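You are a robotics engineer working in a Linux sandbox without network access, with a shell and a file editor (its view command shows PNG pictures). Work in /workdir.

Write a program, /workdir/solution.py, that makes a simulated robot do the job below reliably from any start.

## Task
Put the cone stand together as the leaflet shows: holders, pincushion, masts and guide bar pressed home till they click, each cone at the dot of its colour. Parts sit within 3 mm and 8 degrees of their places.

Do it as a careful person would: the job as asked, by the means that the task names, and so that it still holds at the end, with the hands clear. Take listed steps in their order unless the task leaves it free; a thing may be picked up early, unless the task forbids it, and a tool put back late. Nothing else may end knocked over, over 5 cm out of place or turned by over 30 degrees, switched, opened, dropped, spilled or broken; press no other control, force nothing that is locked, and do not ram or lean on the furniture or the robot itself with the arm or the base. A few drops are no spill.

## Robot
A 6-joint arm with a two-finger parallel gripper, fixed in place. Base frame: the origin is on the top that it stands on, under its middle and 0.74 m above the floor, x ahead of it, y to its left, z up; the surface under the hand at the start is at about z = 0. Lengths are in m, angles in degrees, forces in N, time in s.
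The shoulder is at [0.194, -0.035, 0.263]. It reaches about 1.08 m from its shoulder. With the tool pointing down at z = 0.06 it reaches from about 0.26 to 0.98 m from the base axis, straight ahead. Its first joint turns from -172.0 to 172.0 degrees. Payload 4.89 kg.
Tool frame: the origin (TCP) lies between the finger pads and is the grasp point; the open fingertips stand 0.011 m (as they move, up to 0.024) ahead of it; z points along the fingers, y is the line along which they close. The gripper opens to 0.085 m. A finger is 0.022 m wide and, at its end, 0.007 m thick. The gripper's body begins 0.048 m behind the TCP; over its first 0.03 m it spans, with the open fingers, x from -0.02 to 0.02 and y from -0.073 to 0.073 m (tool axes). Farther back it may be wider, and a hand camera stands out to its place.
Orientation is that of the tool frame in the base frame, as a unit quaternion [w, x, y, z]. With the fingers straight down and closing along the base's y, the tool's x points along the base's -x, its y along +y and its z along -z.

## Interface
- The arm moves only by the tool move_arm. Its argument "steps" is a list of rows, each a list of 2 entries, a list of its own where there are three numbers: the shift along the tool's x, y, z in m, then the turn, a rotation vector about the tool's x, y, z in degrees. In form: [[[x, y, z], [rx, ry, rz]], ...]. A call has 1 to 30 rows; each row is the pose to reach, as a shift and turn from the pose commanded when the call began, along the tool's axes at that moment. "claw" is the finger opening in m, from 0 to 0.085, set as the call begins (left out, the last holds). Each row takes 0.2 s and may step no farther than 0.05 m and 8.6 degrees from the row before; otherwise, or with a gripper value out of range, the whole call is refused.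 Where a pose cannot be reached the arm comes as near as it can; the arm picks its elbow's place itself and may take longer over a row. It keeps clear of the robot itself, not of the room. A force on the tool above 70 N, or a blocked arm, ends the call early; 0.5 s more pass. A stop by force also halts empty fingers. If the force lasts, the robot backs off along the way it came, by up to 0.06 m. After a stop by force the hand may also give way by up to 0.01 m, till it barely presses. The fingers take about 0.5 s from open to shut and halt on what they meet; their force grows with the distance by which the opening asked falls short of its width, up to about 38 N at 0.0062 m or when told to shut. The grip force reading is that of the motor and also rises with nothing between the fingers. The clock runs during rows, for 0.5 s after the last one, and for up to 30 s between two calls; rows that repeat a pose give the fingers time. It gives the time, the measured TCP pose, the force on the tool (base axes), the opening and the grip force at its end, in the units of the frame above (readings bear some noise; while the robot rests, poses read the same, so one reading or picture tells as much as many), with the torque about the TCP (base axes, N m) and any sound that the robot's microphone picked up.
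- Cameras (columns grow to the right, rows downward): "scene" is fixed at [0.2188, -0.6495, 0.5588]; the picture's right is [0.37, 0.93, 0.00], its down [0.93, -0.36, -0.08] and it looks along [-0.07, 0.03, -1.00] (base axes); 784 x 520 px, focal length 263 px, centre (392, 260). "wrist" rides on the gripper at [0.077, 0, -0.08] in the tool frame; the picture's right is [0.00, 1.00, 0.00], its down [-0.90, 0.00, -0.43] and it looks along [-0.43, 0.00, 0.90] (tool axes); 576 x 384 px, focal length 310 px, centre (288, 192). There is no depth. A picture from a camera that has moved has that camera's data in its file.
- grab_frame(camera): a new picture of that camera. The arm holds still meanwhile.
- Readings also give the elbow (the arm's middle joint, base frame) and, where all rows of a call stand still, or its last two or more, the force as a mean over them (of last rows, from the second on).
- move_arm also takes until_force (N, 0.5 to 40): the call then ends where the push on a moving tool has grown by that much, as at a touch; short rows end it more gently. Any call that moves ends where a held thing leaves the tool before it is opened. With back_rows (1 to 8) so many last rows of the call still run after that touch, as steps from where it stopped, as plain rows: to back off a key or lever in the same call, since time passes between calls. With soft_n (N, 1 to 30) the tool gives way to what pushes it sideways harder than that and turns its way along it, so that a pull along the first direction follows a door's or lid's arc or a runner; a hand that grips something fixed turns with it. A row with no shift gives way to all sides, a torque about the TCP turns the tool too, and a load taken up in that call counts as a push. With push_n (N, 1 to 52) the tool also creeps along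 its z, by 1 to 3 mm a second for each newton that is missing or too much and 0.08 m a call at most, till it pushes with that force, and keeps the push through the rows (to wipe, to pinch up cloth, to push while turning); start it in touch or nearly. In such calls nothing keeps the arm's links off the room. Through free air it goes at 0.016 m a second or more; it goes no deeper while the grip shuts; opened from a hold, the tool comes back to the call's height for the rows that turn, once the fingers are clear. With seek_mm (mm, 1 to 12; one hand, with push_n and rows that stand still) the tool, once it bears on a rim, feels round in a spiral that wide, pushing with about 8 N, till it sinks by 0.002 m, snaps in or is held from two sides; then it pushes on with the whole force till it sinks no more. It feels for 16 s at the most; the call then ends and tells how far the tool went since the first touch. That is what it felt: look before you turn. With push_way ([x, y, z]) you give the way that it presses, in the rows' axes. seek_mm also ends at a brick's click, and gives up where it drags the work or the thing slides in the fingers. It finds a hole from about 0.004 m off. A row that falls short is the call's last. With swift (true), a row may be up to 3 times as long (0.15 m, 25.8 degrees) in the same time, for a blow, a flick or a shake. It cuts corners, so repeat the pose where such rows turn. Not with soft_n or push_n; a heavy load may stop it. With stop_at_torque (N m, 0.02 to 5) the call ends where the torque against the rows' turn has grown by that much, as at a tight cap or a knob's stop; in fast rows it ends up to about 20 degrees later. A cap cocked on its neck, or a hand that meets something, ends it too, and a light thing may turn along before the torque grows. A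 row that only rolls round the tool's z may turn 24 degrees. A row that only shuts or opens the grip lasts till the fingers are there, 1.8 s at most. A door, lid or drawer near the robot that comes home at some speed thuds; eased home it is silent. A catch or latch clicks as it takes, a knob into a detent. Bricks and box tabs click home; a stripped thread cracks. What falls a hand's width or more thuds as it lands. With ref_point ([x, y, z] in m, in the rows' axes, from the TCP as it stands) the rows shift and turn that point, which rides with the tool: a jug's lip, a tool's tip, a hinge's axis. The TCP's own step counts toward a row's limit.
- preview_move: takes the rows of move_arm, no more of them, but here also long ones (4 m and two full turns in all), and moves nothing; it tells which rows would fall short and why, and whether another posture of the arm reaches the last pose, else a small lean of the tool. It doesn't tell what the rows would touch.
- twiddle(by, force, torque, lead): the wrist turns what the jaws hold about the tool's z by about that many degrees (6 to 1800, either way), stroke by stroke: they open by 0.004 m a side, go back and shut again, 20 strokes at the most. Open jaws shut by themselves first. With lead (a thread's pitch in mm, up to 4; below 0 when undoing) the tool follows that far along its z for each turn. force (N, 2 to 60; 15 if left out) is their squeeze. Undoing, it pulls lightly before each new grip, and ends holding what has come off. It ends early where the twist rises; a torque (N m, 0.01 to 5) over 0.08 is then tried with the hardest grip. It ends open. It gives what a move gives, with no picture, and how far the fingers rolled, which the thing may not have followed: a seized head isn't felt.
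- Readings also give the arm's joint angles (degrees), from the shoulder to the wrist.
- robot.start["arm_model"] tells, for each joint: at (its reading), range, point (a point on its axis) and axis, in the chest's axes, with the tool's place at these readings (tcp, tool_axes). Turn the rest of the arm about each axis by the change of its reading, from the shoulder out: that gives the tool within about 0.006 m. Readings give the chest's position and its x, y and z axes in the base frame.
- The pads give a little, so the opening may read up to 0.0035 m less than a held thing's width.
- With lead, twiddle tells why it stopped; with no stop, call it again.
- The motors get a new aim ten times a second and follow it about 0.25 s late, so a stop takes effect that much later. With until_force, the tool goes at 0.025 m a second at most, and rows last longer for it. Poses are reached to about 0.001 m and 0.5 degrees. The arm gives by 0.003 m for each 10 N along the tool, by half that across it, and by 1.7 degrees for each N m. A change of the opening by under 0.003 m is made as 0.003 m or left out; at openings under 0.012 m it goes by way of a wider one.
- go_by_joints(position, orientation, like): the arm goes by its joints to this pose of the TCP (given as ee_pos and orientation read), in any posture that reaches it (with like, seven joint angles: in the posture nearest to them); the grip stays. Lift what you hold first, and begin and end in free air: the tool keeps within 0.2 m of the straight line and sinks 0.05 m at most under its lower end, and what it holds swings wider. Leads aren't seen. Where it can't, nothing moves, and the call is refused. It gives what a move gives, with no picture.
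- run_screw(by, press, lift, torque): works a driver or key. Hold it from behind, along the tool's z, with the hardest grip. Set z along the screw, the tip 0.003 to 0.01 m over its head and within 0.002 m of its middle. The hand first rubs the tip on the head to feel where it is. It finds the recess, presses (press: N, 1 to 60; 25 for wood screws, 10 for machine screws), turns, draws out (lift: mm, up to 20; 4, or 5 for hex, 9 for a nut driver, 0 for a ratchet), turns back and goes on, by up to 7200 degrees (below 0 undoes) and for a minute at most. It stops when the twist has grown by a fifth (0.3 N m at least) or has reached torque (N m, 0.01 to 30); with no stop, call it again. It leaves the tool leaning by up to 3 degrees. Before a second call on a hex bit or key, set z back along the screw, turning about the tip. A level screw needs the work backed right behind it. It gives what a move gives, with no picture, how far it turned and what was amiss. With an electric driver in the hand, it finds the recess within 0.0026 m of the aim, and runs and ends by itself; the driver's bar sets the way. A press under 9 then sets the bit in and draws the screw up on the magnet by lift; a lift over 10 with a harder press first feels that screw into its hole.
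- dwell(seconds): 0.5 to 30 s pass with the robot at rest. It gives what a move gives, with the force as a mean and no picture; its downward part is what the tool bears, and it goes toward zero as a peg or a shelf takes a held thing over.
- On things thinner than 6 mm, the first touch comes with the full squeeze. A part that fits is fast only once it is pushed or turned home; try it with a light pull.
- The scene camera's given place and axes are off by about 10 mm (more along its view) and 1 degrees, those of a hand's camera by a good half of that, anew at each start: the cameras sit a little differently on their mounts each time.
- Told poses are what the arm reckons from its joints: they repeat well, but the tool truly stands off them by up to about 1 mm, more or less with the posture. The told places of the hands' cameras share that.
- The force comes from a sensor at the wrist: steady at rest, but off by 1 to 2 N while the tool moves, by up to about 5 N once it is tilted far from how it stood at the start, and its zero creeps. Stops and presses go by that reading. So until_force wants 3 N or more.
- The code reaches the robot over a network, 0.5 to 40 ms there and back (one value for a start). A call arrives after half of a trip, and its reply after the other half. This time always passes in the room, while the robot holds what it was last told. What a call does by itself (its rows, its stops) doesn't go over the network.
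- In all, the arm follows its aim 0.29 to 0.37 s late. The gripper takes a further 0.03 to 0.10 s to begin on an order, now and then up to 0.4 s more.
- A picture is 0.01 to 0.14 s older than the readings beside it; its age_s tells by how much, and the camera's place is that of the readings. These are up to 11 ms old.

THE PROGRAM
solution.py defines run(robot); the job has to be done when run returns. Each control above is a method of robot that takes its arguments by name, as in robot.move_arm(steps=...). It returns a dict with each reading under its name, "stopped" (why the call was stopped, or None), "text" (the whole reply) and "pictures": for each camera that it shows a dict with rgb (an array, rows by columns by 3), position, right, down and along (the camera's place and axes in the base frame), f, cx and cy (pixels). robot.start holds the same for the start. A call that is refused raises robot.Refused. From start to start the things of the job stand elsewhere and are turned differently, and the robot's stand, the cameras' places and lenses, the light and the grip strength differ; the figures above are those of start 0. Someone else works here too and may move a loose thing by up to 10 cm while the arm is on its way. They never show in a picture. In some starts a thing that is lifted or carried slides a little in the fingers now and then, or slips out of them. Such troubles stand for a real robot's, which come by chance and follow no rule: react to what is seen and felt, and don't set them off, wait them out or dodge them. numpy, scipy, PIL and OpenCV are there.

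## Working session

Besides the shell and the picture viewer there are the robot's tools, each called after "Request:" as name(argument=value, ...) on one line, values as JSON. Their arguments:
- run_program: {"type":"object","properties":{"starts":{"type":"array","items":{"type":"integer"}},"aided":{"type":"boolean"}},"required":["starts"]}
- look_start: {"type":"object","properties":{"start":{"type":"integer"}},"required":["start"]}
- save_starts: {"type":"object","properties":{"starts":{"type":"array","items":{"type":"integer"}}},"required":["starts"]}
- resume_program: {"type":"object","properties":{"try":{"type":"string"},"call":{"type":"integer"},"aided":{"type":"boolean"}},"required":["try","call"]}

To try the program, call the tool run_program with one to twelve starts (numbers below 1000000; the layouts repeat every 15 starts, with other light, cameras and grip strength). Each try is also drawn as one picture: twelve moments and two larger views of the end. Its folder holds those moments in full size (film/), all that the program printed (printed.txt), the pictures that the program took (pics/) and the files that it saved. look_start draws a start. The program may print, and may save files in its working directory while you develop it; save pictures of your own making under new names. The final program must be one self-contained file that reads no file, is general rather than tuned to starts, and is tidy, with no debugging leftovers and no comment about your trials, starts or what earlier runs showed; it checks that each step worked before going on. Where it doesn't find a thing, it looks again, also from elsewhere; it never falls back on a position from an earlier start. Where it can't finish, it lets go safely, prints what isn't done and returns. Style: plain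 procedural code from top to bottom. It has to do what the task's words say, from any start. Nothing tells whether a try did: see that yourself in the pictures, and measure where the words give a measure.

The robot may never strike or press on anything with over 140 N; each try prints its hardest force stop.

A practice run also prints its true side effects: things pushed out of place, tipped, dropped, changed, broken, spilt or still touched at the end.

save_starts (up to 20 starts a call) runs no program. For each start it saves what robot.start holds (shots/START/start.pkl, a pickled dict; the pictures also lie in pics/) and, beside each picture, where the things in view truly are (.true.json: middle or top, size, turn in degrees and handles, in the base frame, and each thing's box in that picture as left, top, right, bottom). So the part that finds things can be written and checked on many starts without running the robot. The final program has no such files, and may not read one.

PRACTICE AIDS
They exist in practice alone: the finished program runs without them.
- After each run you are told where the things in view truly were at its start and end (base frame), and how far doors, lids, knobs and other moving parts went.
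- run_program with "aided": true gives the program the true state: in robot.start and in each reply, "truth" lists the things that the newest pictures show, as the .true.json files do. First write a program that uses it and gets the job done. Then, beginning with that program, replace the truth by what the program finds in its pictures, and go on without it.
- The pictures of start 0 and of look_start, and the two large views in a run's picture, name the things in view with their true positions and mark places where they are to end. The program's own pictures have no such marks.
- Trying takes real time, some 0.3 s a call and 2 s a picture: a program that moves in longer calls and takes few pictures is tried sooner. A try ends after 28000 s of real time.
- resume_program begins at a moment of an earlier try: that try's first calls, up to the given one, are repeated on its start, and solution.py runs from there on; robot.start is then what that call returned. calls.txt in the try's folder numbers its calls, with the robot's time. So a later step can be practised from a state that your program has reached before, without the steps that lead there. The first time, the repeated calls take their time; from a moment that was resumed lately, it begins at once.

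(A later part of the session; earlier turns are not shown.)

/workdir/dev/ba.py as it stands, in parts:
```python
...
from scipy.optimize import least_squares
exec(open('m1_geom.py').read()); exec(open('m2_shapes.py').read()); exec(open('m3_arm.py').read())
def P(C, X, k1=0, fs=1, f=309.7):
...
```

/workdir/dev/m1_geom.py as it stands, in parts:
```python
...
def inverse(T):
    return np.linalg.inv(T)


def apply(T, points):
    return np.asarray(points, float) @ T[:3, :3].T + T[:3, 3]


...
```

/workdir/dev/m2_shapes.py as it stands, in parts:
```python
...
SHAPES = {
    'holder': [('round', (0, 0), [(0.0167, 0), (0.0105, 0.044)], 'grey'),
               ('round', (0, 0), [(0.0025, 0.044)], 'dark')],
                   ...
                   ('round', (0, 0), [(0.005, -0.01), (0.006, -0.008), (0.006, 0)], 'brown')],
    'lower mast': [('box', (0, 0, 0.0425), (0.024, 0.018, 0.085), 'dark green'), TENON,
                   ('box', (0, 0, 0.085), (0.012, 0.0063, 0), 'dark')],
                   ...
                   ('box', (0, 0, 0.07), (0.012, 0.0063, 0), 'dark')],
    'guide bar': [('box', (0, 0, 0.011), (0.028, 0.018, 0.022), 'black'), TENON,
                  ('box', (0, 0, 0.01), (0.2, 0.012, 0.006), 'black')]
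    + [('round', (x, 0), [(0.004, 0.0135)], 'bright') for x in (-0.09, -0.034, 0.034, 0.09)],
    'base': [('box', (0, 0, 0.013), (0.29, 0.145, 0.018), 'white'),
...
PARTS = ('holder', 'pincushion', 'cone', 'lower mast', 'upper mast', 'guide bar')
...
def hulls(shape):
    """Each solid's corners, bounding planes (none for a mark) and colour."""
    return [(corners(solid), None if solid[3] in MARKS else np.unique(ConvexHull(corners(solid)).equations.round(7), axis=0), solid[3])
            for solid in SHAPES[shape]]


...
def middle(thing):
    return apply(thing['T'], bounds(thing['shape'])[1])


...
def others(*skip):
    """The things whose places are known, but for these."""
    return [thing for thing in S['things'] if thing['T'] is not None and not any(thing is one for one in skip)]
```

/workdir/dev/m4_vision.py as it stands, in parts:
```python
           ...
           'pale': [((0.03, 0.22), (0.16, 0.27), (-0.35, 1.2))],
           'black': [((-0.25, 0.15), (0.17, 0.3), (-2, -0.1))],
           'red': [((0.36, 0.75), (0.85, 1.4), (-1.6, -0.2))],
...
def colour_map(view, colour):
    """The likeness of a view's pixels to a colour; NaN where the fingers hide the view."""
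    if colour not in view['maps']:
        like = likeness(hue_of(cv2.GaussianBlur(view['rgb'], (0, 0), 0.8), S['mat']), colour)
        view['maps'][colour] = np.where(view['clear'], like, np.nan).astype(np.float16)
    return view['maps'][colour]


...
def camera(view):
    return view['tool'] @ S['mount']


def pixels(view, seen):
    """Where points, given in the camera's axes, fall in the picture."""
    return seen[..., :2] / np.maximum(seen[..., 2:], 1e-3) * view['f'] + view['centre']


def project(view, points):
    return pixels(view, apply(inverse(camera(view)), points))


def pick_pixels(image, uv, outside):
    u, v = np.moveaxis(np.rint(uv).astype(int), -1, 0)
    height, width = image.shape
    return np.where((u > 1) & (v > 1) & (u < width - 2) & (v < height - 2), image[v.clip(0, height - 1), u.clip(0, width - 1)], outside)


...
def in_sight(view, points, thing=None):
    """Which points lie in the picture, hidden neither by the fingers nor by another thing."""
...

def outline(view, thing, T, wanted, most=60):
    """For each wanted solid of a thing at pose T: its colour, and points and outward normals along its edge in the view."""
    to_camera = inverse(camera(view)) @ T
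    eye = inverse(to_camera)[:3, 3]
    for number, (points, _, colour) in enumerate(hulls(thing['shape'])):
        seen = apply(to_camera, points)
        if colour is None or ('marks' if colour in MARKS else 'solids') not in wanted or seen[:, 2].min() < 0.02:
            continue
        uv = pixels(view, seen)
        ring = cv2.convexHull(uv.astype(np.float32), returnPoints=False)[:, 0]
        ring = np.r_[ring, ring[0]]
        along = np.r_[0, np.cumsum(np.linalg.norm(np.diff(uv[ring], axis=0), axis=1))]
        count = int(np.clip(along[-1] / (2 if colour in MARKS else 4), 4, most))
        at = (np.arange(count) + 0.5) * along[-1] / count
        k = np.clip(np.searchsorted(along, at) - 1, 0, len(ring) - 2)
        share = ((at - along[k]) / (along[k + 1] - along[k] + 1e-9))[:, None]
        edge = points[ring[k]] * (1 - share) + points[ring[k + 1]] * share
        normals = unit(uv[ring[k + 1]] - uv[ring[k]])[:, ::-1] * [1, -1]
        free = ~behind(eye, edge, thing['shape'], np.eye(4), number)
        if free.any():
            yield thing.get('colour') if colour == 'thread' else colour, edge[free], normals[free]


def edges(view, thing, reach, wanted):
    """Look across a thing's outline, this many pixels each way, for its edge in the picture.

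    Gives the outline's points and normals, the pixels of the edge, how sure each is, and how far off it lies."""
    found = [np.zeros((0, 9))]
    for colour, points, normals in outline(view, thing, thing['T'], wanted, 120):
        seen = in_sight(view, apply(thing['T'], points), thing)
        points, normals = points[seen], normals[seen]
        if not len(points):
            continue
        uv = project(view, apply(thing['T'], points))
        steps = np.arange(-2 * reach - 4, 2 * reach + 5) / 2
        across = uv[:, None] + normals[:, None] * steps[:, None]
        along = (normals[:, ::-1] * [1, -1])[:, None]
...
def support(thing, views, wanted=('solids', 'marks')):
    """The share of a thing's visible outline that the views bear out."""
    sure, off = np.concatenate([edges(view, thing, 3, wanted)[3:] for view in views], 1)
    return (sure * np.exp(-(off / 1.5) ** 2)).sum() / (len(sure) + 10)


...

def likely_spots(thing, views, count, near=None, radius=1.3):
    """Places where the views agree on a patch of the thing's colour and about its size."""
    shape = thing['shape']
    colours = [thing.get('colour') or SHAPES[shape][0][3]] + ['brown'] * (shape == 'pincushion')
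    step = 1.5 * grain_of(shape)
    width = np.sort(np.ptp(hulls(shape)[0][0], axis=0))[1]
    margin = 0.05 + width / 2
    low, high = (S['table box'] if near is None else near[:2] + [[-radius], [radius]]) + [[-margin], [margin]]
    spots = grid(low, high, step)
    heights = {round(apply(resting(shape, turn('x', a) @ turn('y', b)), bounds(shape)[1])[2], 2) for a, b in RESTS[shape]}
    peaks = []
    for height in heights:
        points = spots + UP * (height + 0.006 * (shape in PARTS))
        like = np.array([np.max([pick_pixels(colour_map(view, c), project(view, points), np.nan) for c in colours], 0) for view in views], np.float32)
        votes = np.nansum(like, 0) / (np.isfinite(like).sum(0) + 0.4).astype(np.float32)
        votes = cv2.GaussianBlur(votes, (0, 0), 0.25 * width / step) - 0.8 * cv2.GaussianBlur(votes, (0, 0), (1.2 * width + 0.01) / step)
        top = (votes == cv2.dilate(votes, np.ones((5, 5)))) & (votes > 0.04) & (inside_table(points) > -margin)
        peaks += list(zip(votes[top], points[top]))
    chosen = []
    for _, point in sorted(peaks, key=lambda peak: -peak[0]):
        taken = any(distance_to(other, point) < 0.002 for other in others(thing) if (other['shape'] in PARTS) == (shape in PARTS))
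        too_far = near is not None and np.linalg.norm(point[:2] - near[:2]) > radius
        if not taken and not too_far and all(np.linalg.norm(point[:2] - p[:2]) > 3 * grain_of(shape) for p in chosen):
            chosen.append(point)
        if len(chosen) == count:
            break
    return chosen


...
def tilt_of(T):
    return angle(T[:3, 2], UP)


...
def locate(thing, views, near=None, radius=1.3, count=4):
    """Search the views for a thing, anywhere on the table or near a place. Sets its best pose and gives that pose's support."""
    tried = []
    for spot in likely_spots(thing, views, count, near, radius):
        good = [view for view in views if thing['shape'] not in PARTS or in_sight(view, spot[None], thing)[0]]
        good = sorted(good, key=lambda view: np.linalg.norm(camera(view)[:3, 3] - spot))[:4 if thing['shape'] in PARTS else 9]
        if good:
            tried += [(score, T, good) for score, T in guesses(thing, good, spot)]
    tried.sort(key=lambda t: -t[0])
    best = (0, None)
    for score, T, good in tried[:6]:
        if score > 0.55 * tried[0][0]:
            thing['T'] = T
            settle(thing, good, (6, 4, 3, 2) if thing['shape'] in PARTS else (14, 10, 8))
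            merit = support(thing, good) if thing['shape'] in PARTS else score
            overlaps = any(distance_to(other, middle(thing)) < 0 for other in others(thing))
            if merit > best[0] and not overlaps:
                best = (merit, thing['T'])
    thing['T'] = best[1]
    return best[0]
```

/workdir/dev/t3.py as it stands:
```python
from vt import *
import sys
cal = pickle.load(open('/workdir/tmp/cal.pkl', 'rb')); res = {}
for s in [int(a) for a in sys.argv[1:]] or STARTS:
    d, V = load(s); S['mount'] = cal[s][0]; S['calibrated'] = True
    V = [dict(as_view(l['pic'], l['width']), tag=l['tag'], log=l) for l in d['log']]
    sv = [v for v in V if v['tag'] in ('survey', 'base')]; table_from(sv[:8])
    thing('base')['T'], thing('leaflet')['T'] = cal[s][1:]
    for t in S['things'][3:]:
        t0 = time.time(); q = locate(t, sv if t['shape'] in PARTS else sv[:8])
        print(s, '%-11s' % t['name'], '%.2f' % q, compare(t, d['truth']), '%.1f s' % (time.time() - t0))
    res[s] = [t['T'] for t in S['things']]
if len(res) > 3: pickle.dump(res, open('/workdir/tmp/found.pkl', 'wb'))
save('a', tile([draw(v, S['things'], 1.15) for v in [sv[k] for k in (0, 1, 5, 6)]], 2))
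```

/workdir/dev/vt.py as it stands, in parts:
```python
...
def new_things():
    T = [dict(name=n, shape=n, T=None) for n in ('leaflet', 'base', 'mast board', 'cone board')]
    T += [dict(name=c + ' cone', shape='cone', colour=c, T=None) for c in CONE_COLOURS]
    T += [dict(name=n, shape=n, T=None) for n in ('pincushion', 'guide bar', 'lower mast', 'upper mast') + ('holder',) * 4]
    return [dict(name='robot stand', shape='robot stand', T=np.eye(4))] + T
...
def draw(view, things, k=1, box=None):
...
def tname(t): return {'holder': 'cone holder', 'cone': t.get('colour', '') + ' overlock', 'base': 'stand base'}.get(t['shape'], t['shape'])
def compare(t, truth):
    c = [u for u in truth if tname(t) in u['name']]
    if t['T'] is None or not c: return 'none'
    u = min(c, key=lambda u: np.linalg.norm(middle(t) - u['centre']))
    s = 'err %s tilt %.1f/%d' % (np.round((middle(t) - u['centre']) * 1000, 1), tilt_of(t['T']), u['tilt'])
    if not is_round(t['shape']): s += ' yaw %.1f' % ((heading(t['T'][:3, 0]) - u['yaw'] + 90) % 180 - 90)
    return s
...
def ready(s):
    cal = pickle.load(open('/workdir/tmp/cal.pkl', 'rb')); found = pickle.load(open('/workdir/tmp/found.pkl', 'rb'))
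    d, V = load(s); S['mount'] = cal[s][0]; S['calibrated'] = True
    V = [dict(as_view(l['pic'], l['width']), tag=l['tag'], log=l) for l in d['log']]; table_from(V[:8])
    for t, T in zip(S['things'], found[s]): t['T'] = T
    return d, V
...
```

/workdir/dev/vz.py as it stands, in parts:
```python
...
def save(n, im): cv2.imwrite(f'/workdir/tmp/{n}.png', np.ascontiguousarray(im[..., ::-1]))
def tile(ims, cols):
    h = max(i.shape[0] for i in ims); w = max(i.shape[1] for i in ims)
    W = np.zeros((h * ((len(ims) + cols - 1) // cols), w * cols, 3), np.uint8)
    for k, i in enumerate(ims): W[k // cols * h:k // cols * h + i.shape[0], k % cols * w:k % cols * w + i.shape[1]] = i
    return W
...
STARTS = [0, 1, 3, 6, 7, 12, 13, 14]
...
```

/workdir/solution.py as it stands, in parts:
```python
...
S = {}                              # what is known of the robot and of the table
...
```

```bash
cd /workdir/dev; python3 - <<'EOF'
s=open('m2_shapes.py').read()
a=s.index("    'holder': [('round'"); b=s.index("    'lower mast': [('box'")
s=s[:a]+'''    'holder': [('round', (0, 0), [(0.0171, 0), (0.0116, 0.044)], 'grey'),
               ('round', (0, 0), [(0.0025, 0.044)], 'dark')],
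    'cone': [('round', (0, 0), [(0.026, 0.007), (0.0175, 0.0885)], 'thread'),
             ('round', (0, 0), [(0.0217, 0), (0.021, 0.007)], 'pale'),
             ('round', (0, 0), [(0.0124, 0.0885), (0.0114, 0.098)], 'pale'),
             ('round', (0, 0), [(0.0088, 0.098)], 'dark')],
    'pincushion': [('round', (0, 0), [(0.0176, 0.012), (0.0185, 0.016), (0.0174, 0.021), (0.0145, 0.026), (0.008, 0.0298), (0.002, 0.031)], 'pink'),
                   ('round', (0, 0), [(0.019, 0), (0.019, 0.012)], 'brown'),
                   ('round', (0, 0), [(0.0047, -0.01), (0.0057, -0.008), (0.0057, 0)], 'brown')],
'''+s[b:]
s=s.replace("(0.028, 0.018, 0.022), 'black')","(0.027, 0.0175, 0.022), 'black')").replace("('box', (0, 0, 0.01), (0.2, 0.012, 0.006), 'black')","('box', (0, 0, 0.0148), (0.2, 0.014, 0.0055), 'black')")
s=s.replace("[(0.004, 0.0135)], 'bright') for x in (-0.09, -0.034, 0.034, 0.09)","[(0.0046, 0.0185)], 'bright') for x in (-0.09, -0.035, 0.035, 0.09)")
open('m2_shapes.py','w').write(s)
s=open('m4_vision.py').read()
s=s.replace('''def likely_spots(''','''def unexplained(view, colours, things):
    """The view's likeness to any of these colours; NaN where one of the things accounts for the pixel."""
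    covered = np.zeros(view['clear'].shape, np.uint8)
    for thing in things:
        for points, planes, _ in hulls(thing['shape']):
            seen = apply(inverse(camera(view)) @ thing['T'], points)
            if planes is not None and seen[:, 2].min() > 0.02:
                cv2.fillConvexPoly(covered, cv2.convexHull(np.rint(pixels(view, seen)).astype(np.int32)), 1)
    return np.where(cv2.dilate(covered, np.ones((3, 3), np.uint8)), np.nan, np.max([colour_map(view, c) for c in colours], 0))


def likely_spots(''')
s=s.replace('''    peaks = []
    for height in heights:''','''    known = [other for other in others(thing) if 'board' not in other['shape'] and (other['shape'] != 'base' or near is None)]
    maps = [unexplained(view, colours, known) for view in views]
    peaks = []
    for height in heights:''')
s=s.replace("like = np.array([np.max([pick_pixels(colour_map(view, c), project(view, points), np.nan) for c in colours], 0) for view in views], np.float32)","like = np.array([pick_pixels(image, project(view, points), np.nan) for view, image in zip(views, maps)], np.float32)")
s=s.replace("'black': [((-0.25, 0.15), (0.17, 0.3), (-2, -0.1))]","'black': [((-0.25, 0.05), (0.17, 0.3), (-2, 0.3)), ((-0.25, 0.22), (0.17, 0.3), (-2, -0.7))]")
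open('m4_vision.py','w').write(s)
s=open('t3.py').read()
s=s.replace("""        print(s, '%-11s'""","""        c = compare(t, d['truth'])
        if t['shape'] in PARTS and (q < 0.5 or c == 'none' or max(abs(float(x)) for x in c[5:c.index(']')].split()) > 3.5): print(s, '%-11s'""")
open('t3.py','w').write(s)
EOF
python3 t3.py
```

```text
0 yellow cone 0.50 err [ 2.7 -4.  -8.9] tilt 0.0/0 0.5 s
0 upper mast  0.71 err [-219.7 -205.7  -35.1] tilt 90.1/0 yaw 16.8 1.5 s
0 holder      0.41 err [ 0.2 -1.5 -1.5] tilt 98.8/98 0.2 s
1 guide bar   0.15 err [-474.7 -196.7    3.7] tilt 177.8/0 yaw 76.0 6.0 s
1 holder      0.61 err [-0.   2.7  3.8] tilt 100.1/110 0.5 s
1 holder      0.00 none 0.3 s
3 yellow cone 0.64 err [-1.9  6.1  7.3] tilt 95.8/96 0.4 s
6 holder      0.61 err [ 0.1 -5.7 -8.7] tilt 0.0/0 0.3 s
7 yellow cone 0.70 err [-0.9 -5.3 -8.4] tilt 0.0/0 0.3 s
7 guide bar   0.16 err [ 156.7 -561.3    2.1] tilt 178.3/0 yaw -56.8 6.5 s
7 holder      0.51 err [0.3 1.9 4.1] tilt 96.6/84 0.5 s
7 holder      0.27 err [-342.1 -192.2   -8.2] tilt 98.2/0 0.5 s
12 guide bar   0.20 err [ 201.8 -663.8    1. ] tilt 179.9/0 yaw -51.4 6.1 s
12 holder      0.34 err [ -22.1 -170.7   -1.9] tilt 98.4/99 0.2 s
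13 yellow cone 0.64 err [-4.7  9.4  7.6] tilt 97.3/96 0.5 s
13 holder      0.47 err [2.5 7.1 7. ] tilt 100.6/99 0.3 s
14 pincushion  0.47 err [ 1.5 -0.8 -1.6] tilt 155.4/156 1.8 s
```

```bash
cd /workdir/dev; cat > t5.py <<'EOF'
from vt import *
ims = []
for s, n in ((1, 'guide bar'), (7, 'guide bar'), (12, 'guide bar'), (0, 'upper mast'), (7, 'holder'), (12, 'holder'), (1, 'holder')):
    d, V = ready(s); sv = V[:14]
    ts = [t for t in S['things'] if t['name'] == n]; t = ts[-1]
    for o in S['things'][S['things'].index(t) if n != 'holder' else -1:]: o['T'] = None
    tr = [u for u in d['truth'] if tname(t) in u['name']]
    tr = max(tr, key=lambda u: min([np.linalg.norm(middle(o) - u['centre']) for o in ts if o['T'] is not None] + [9]))
    c = np.array(tr['centre'])
    print(s, n, c, tr['tilt'], np.round(likely_spots(t, sv, 6), 3).tolist())
    good = [v for v in sv if in_sight(v, c[None], t)[0]]; print('  views', len(good), [v['tag'] for v in good])
    for v in (good or [v for v in sv if pick_pixels(np.ones((384, 576), bool), project(v, c), False)])[:2]:
        u = project(v, c); h = 180 if 'bar' in n else 90
        ims.append(draw(v, S['things'], 300, (u[0] - h / 2, u[1] - h / 2, h)))
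save('a', tile(ims, 4))
EOF
python3 t5.py
```

```text
1 guide bar [0.77  0.399 0.024] 0 [[0.292, 0.204, 0.026], [0.179, 0.235, 0.016], [0.062, 0.204, 0.026], [0.013, 0.271, 0.016], [0.778, 0.402, 0.026], [0.719, 0.397, 0.026]]
  views 4 ['survey', 'survey', 'base', 'base']
7 guide bar [ 0.189 -0.193  0.024] 0 [[0.391, -0.669, 0.026], [0.297, -0.696, 0.026], [0.351, -0.75, 0.026], [0.351, -0.876, 0.026], [0.189, -0.197, 0.026], [0.166, -0.116, 0.026]]
  views 4 ['survey', 'survey', 'survey', 'base']
12 guide bar [ 0.157 -0.165  0.024] 0 [[0.371, -0.673, 0.016], [0.371, -0.686, 0.026], [0.317, -0.749, 0.016], [0.362, -0.83, 0.026], [0.304, -0.862, 0.016], [0.304, -0.848, 0.026]]
  views 5 ['survey', 'survey', 'survey', 'survey', 'base']
0 upper mast [ 0.283 -0.087  0.048] 0 [[0.282, -0.088, 0.046], [0.061, -0.376, 0.016], [0.07, -0.3, 0.016], [0.061, -0.399, 0.046], [0.313, -1.015, 0.046], [0.318, -1.047, 0.016]]
  views 3 ['survey', 'survey', 'base']
7 holder [ 0.354 -0.75   0.024] 99 [[0.371, -0.747, 0.026], [-0.038, -0.887, 0.026], [0.115, -0.963, 0.026], [0.259, -1.049, 0.026], [0.295, -1.031, 0.026], [0.263, -1.058, 0.016]]
  views 0 []
12 holder [ 0.36  -0.831  0.031] 0 [[0.122, -0.967, 0.016], [0.072, -0.431, 0.016], [0.225, -1.034, 0.026], [0.279, -1.025, 0.026], [0.149, -0.13, 0.026], [0.14, -0.076, 0.016]]
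  views 0 []
1 holder [0.281 0.205 0.024] 98 [[0.267, 0.206, 0.016], [0.78, 0.404, 0.026], [0.722, 0.4, 0.026], [0.362, 0.467, 0.016], [0.834, 0.404, 0.016], [0.974, -0.127, 0.016]]
  views 4 ['survey', 'survey', 'survey', 'base']
```

View /workdir/tmp/a.png

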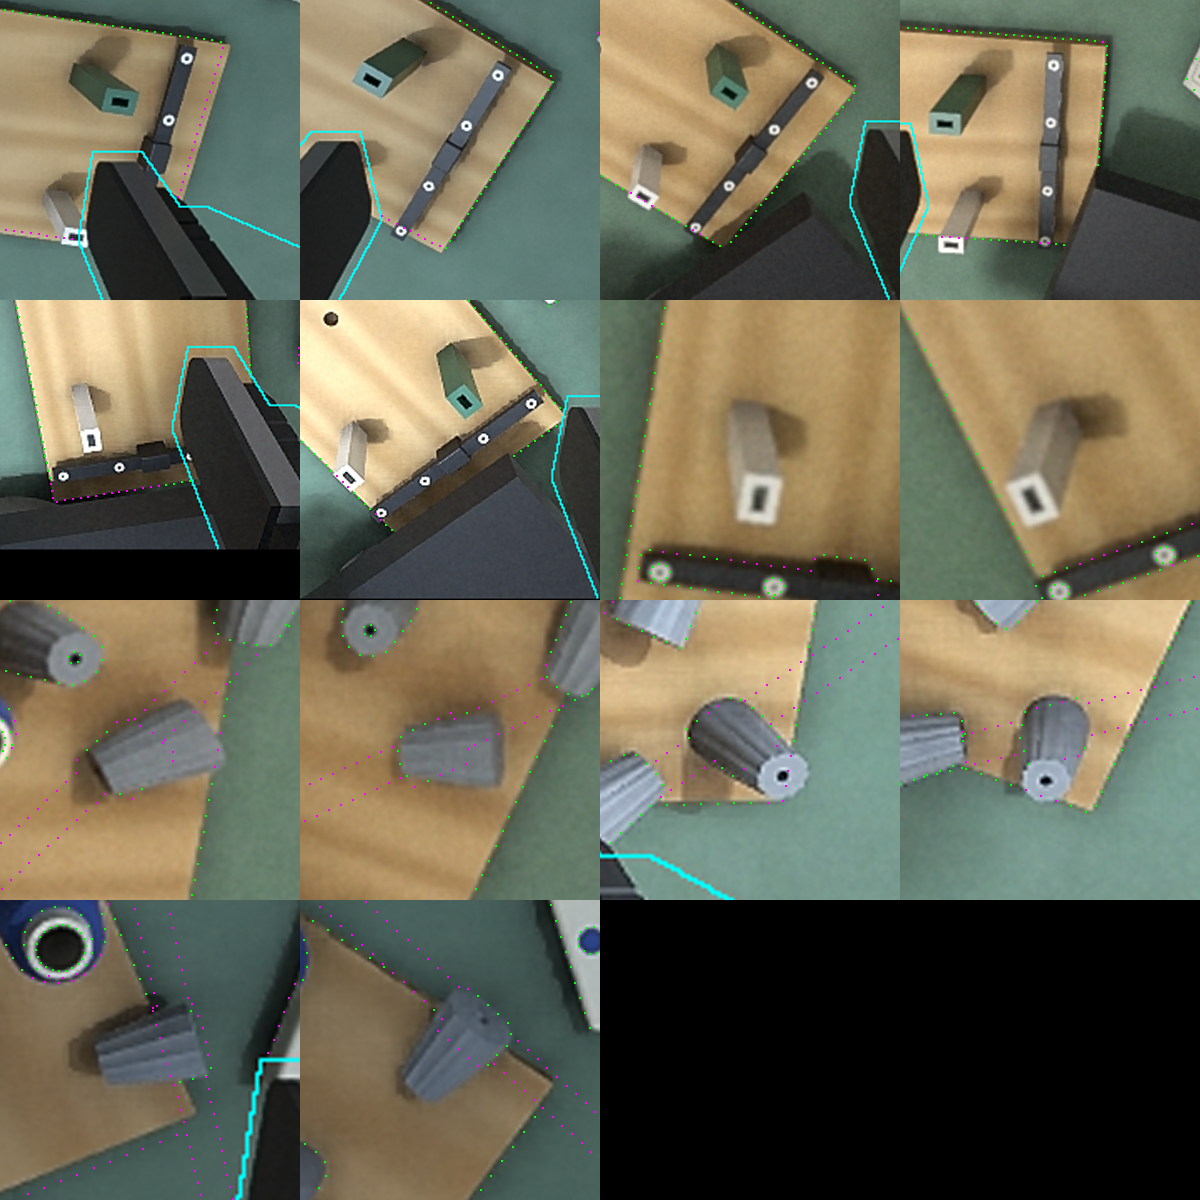

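```bash
cd /workdir/dev; python3 - <<'EOF'
s=open('m4_vision.py').read()
s=s.replace('''    """The share of a thing's visible outline that the views bear out."""
    sure, off = np.concatenate([edges(view, thing, 3, wanted)[3:] for view in views], 1)
    return (sure * np.exp(-(off / 1.5) ** 2)).sum() / (len(sure) + 10)
''','''    """The share of a thing's outline that the views bear out; what is hidden counts a little against it."""
    sure, off = np.concatenate([edges(view, thing, 3, wanted)[3:] for view in views], 1)
    whole = sum(len(points) for view in views for _, points, _ in outline(view, thing, thing['T'], wanted))
    return (sure * np.exp(-(off / 1.5) ** 2)).sum() / (0.7 * len(sure) + 0.3 * whole + 10)
''').replace("def outline(view, thing, T, wanted, most=60):","def outline(view, thing, T, wanted, most=120):").replace("thing['T'], wanted, 120):","thing['T'], wanted):")
s=s.replace("    best = (0, None)\n","    best = (0.3 if thing['shape'] in PARTS else 0.1, None)\n").replace("    return best[0]\n","    return 0 if best[1] is None else best[0]\n")
open('m4_vision.py','w').write(s)
s=open('vt.py').read()
s=s.replace("('pincushion', 'guide bar', 'lower mast', 'upper mast') + ('holder',) * 4","('pincushion', 'lower mast', 'upper mast') + ('holder',) * 4 + ('guide bar',)")
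open('vt.py','w').write(s)
s=open('t3.py').read().replace("q < 0.5","q < 0.45").replace("> 3.5","> 5")
open('t3.py','w').write(s)
EOF
python3 t3.py
```

```text
0 yellow cone 0.32 err [ 2.7 -4.  -8.9] tilt 0.0/0 0.5 s
0 holder      0.41 err [ 0.2 -1.5 -1.5] tilt 98.8/98 0.2 s
3 yellow cone 0.64 err [-1.9  6.1  7.3] tilt 95.8/96 0.4 s
6 holder      0.61 err [ 0.1 -5.7 -8.7] tilt 0.0/0 0.3 s
7 yellow cone 0.69 err [-0.9 -5.3 -8.4] tilt 0.0/0 0.3 s
13 holder      0.45 err [2.5 7.1 7. ] tilt 100.6/99 0.3 s
```

```bash
cd /workdir/dev; cat > t6.py <<'EOF'
from vt import *
E = {}
for s in STARTS:
    d, V = ready(s)
    for t in S['things']:
        if t['shape'] not in PARTS or t['T'] is None: continue
        c = [v for v in V[14:] if np.linalg.norm(project(v, middle(t)) - v['centre']) < 40 and tname(t) in v['tag']][:2]
        if len(c) < 2: continue
        t0 = time.time(); q = locate(t, c, middle(t), 0.04, 2); r = compare(t, d['truth'])
        if r == 'none': print(s, t['name'], 'LOST'); continue
        e = [float(x) for x in r[5:r.index(']')].split()]
        u = min([u for u in d['truth'] if tname(t) in u['name']], key=lambda u: np.linalg.norm(middle(t) - u['centre']))
        E.setdefault(t['shape'], []).append(e + [q, time.time() - t0, tilt_of(t['T']) - u['tilt']])
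        if max(np.abs(e)) > 1.7 or q < 0.5 or abs(tilt_of(t['T']) - u['tilt']) > 2.5: print(s, t['name'], '%.2f' % q, r)
for k, e in E.items(): print(k, len(e), 'mean', np.round(np.mean(e, 0), 2), 'sd', np.round(np.std(e, 0), 2))
EOF
python3 t6.py
```

```text
0 holder 0.70 err [ 0.8  0.  -1.9] tilt 0.0/0
1 holder 0.40 err [-1.3 -2.9 -3. ] tilt 101.2/110
7 holder 0.74 err [ 0.4 -0.1 -2.1] tilt 0.0/0
7 holder 0.64 err [ 0.7 -0.  -1.8] tilt 98.0/99
7 holder 0.58 err [ 0.6 -0.3 -2.2] tilt 94.5/84
cone 11 mean [ 0.2  -0.08 -0.32  0.79  0.3  -0.55] sd [0.42 0.53 0.46 0.07 0.1  0.52]
pincushion 8 mean [-0.02 -0.01 -0.56  0.71  0.47 -0.23] sd [0.42 0.43 0.52 0.05 0.04 0.54]
lower mast 8 mean [ 0.3   0.02 -0.4   0.68  0.34  0.  ] sd [0.31 0.62 0.6  0.03 0.07 0.  ]
upper mast 4 mean [-0.02  0.32 -0.98  0.77  0.3   0.  ] sd [0.41 0.34 0.42 0.07 0.09 0.  ]
holder 31 mean [ 0.3  -0.12 -0.66  0.66  0.15  0.27] sd [0.53 0.72 0.81 0.07 0.03 2.55]
guide bar 5 mean [ 0.14 -0.1  -0.74  0.78  1.59  0.  ] sd [0.52 0.56 0.49 0.02 0.34 0.  ]
```

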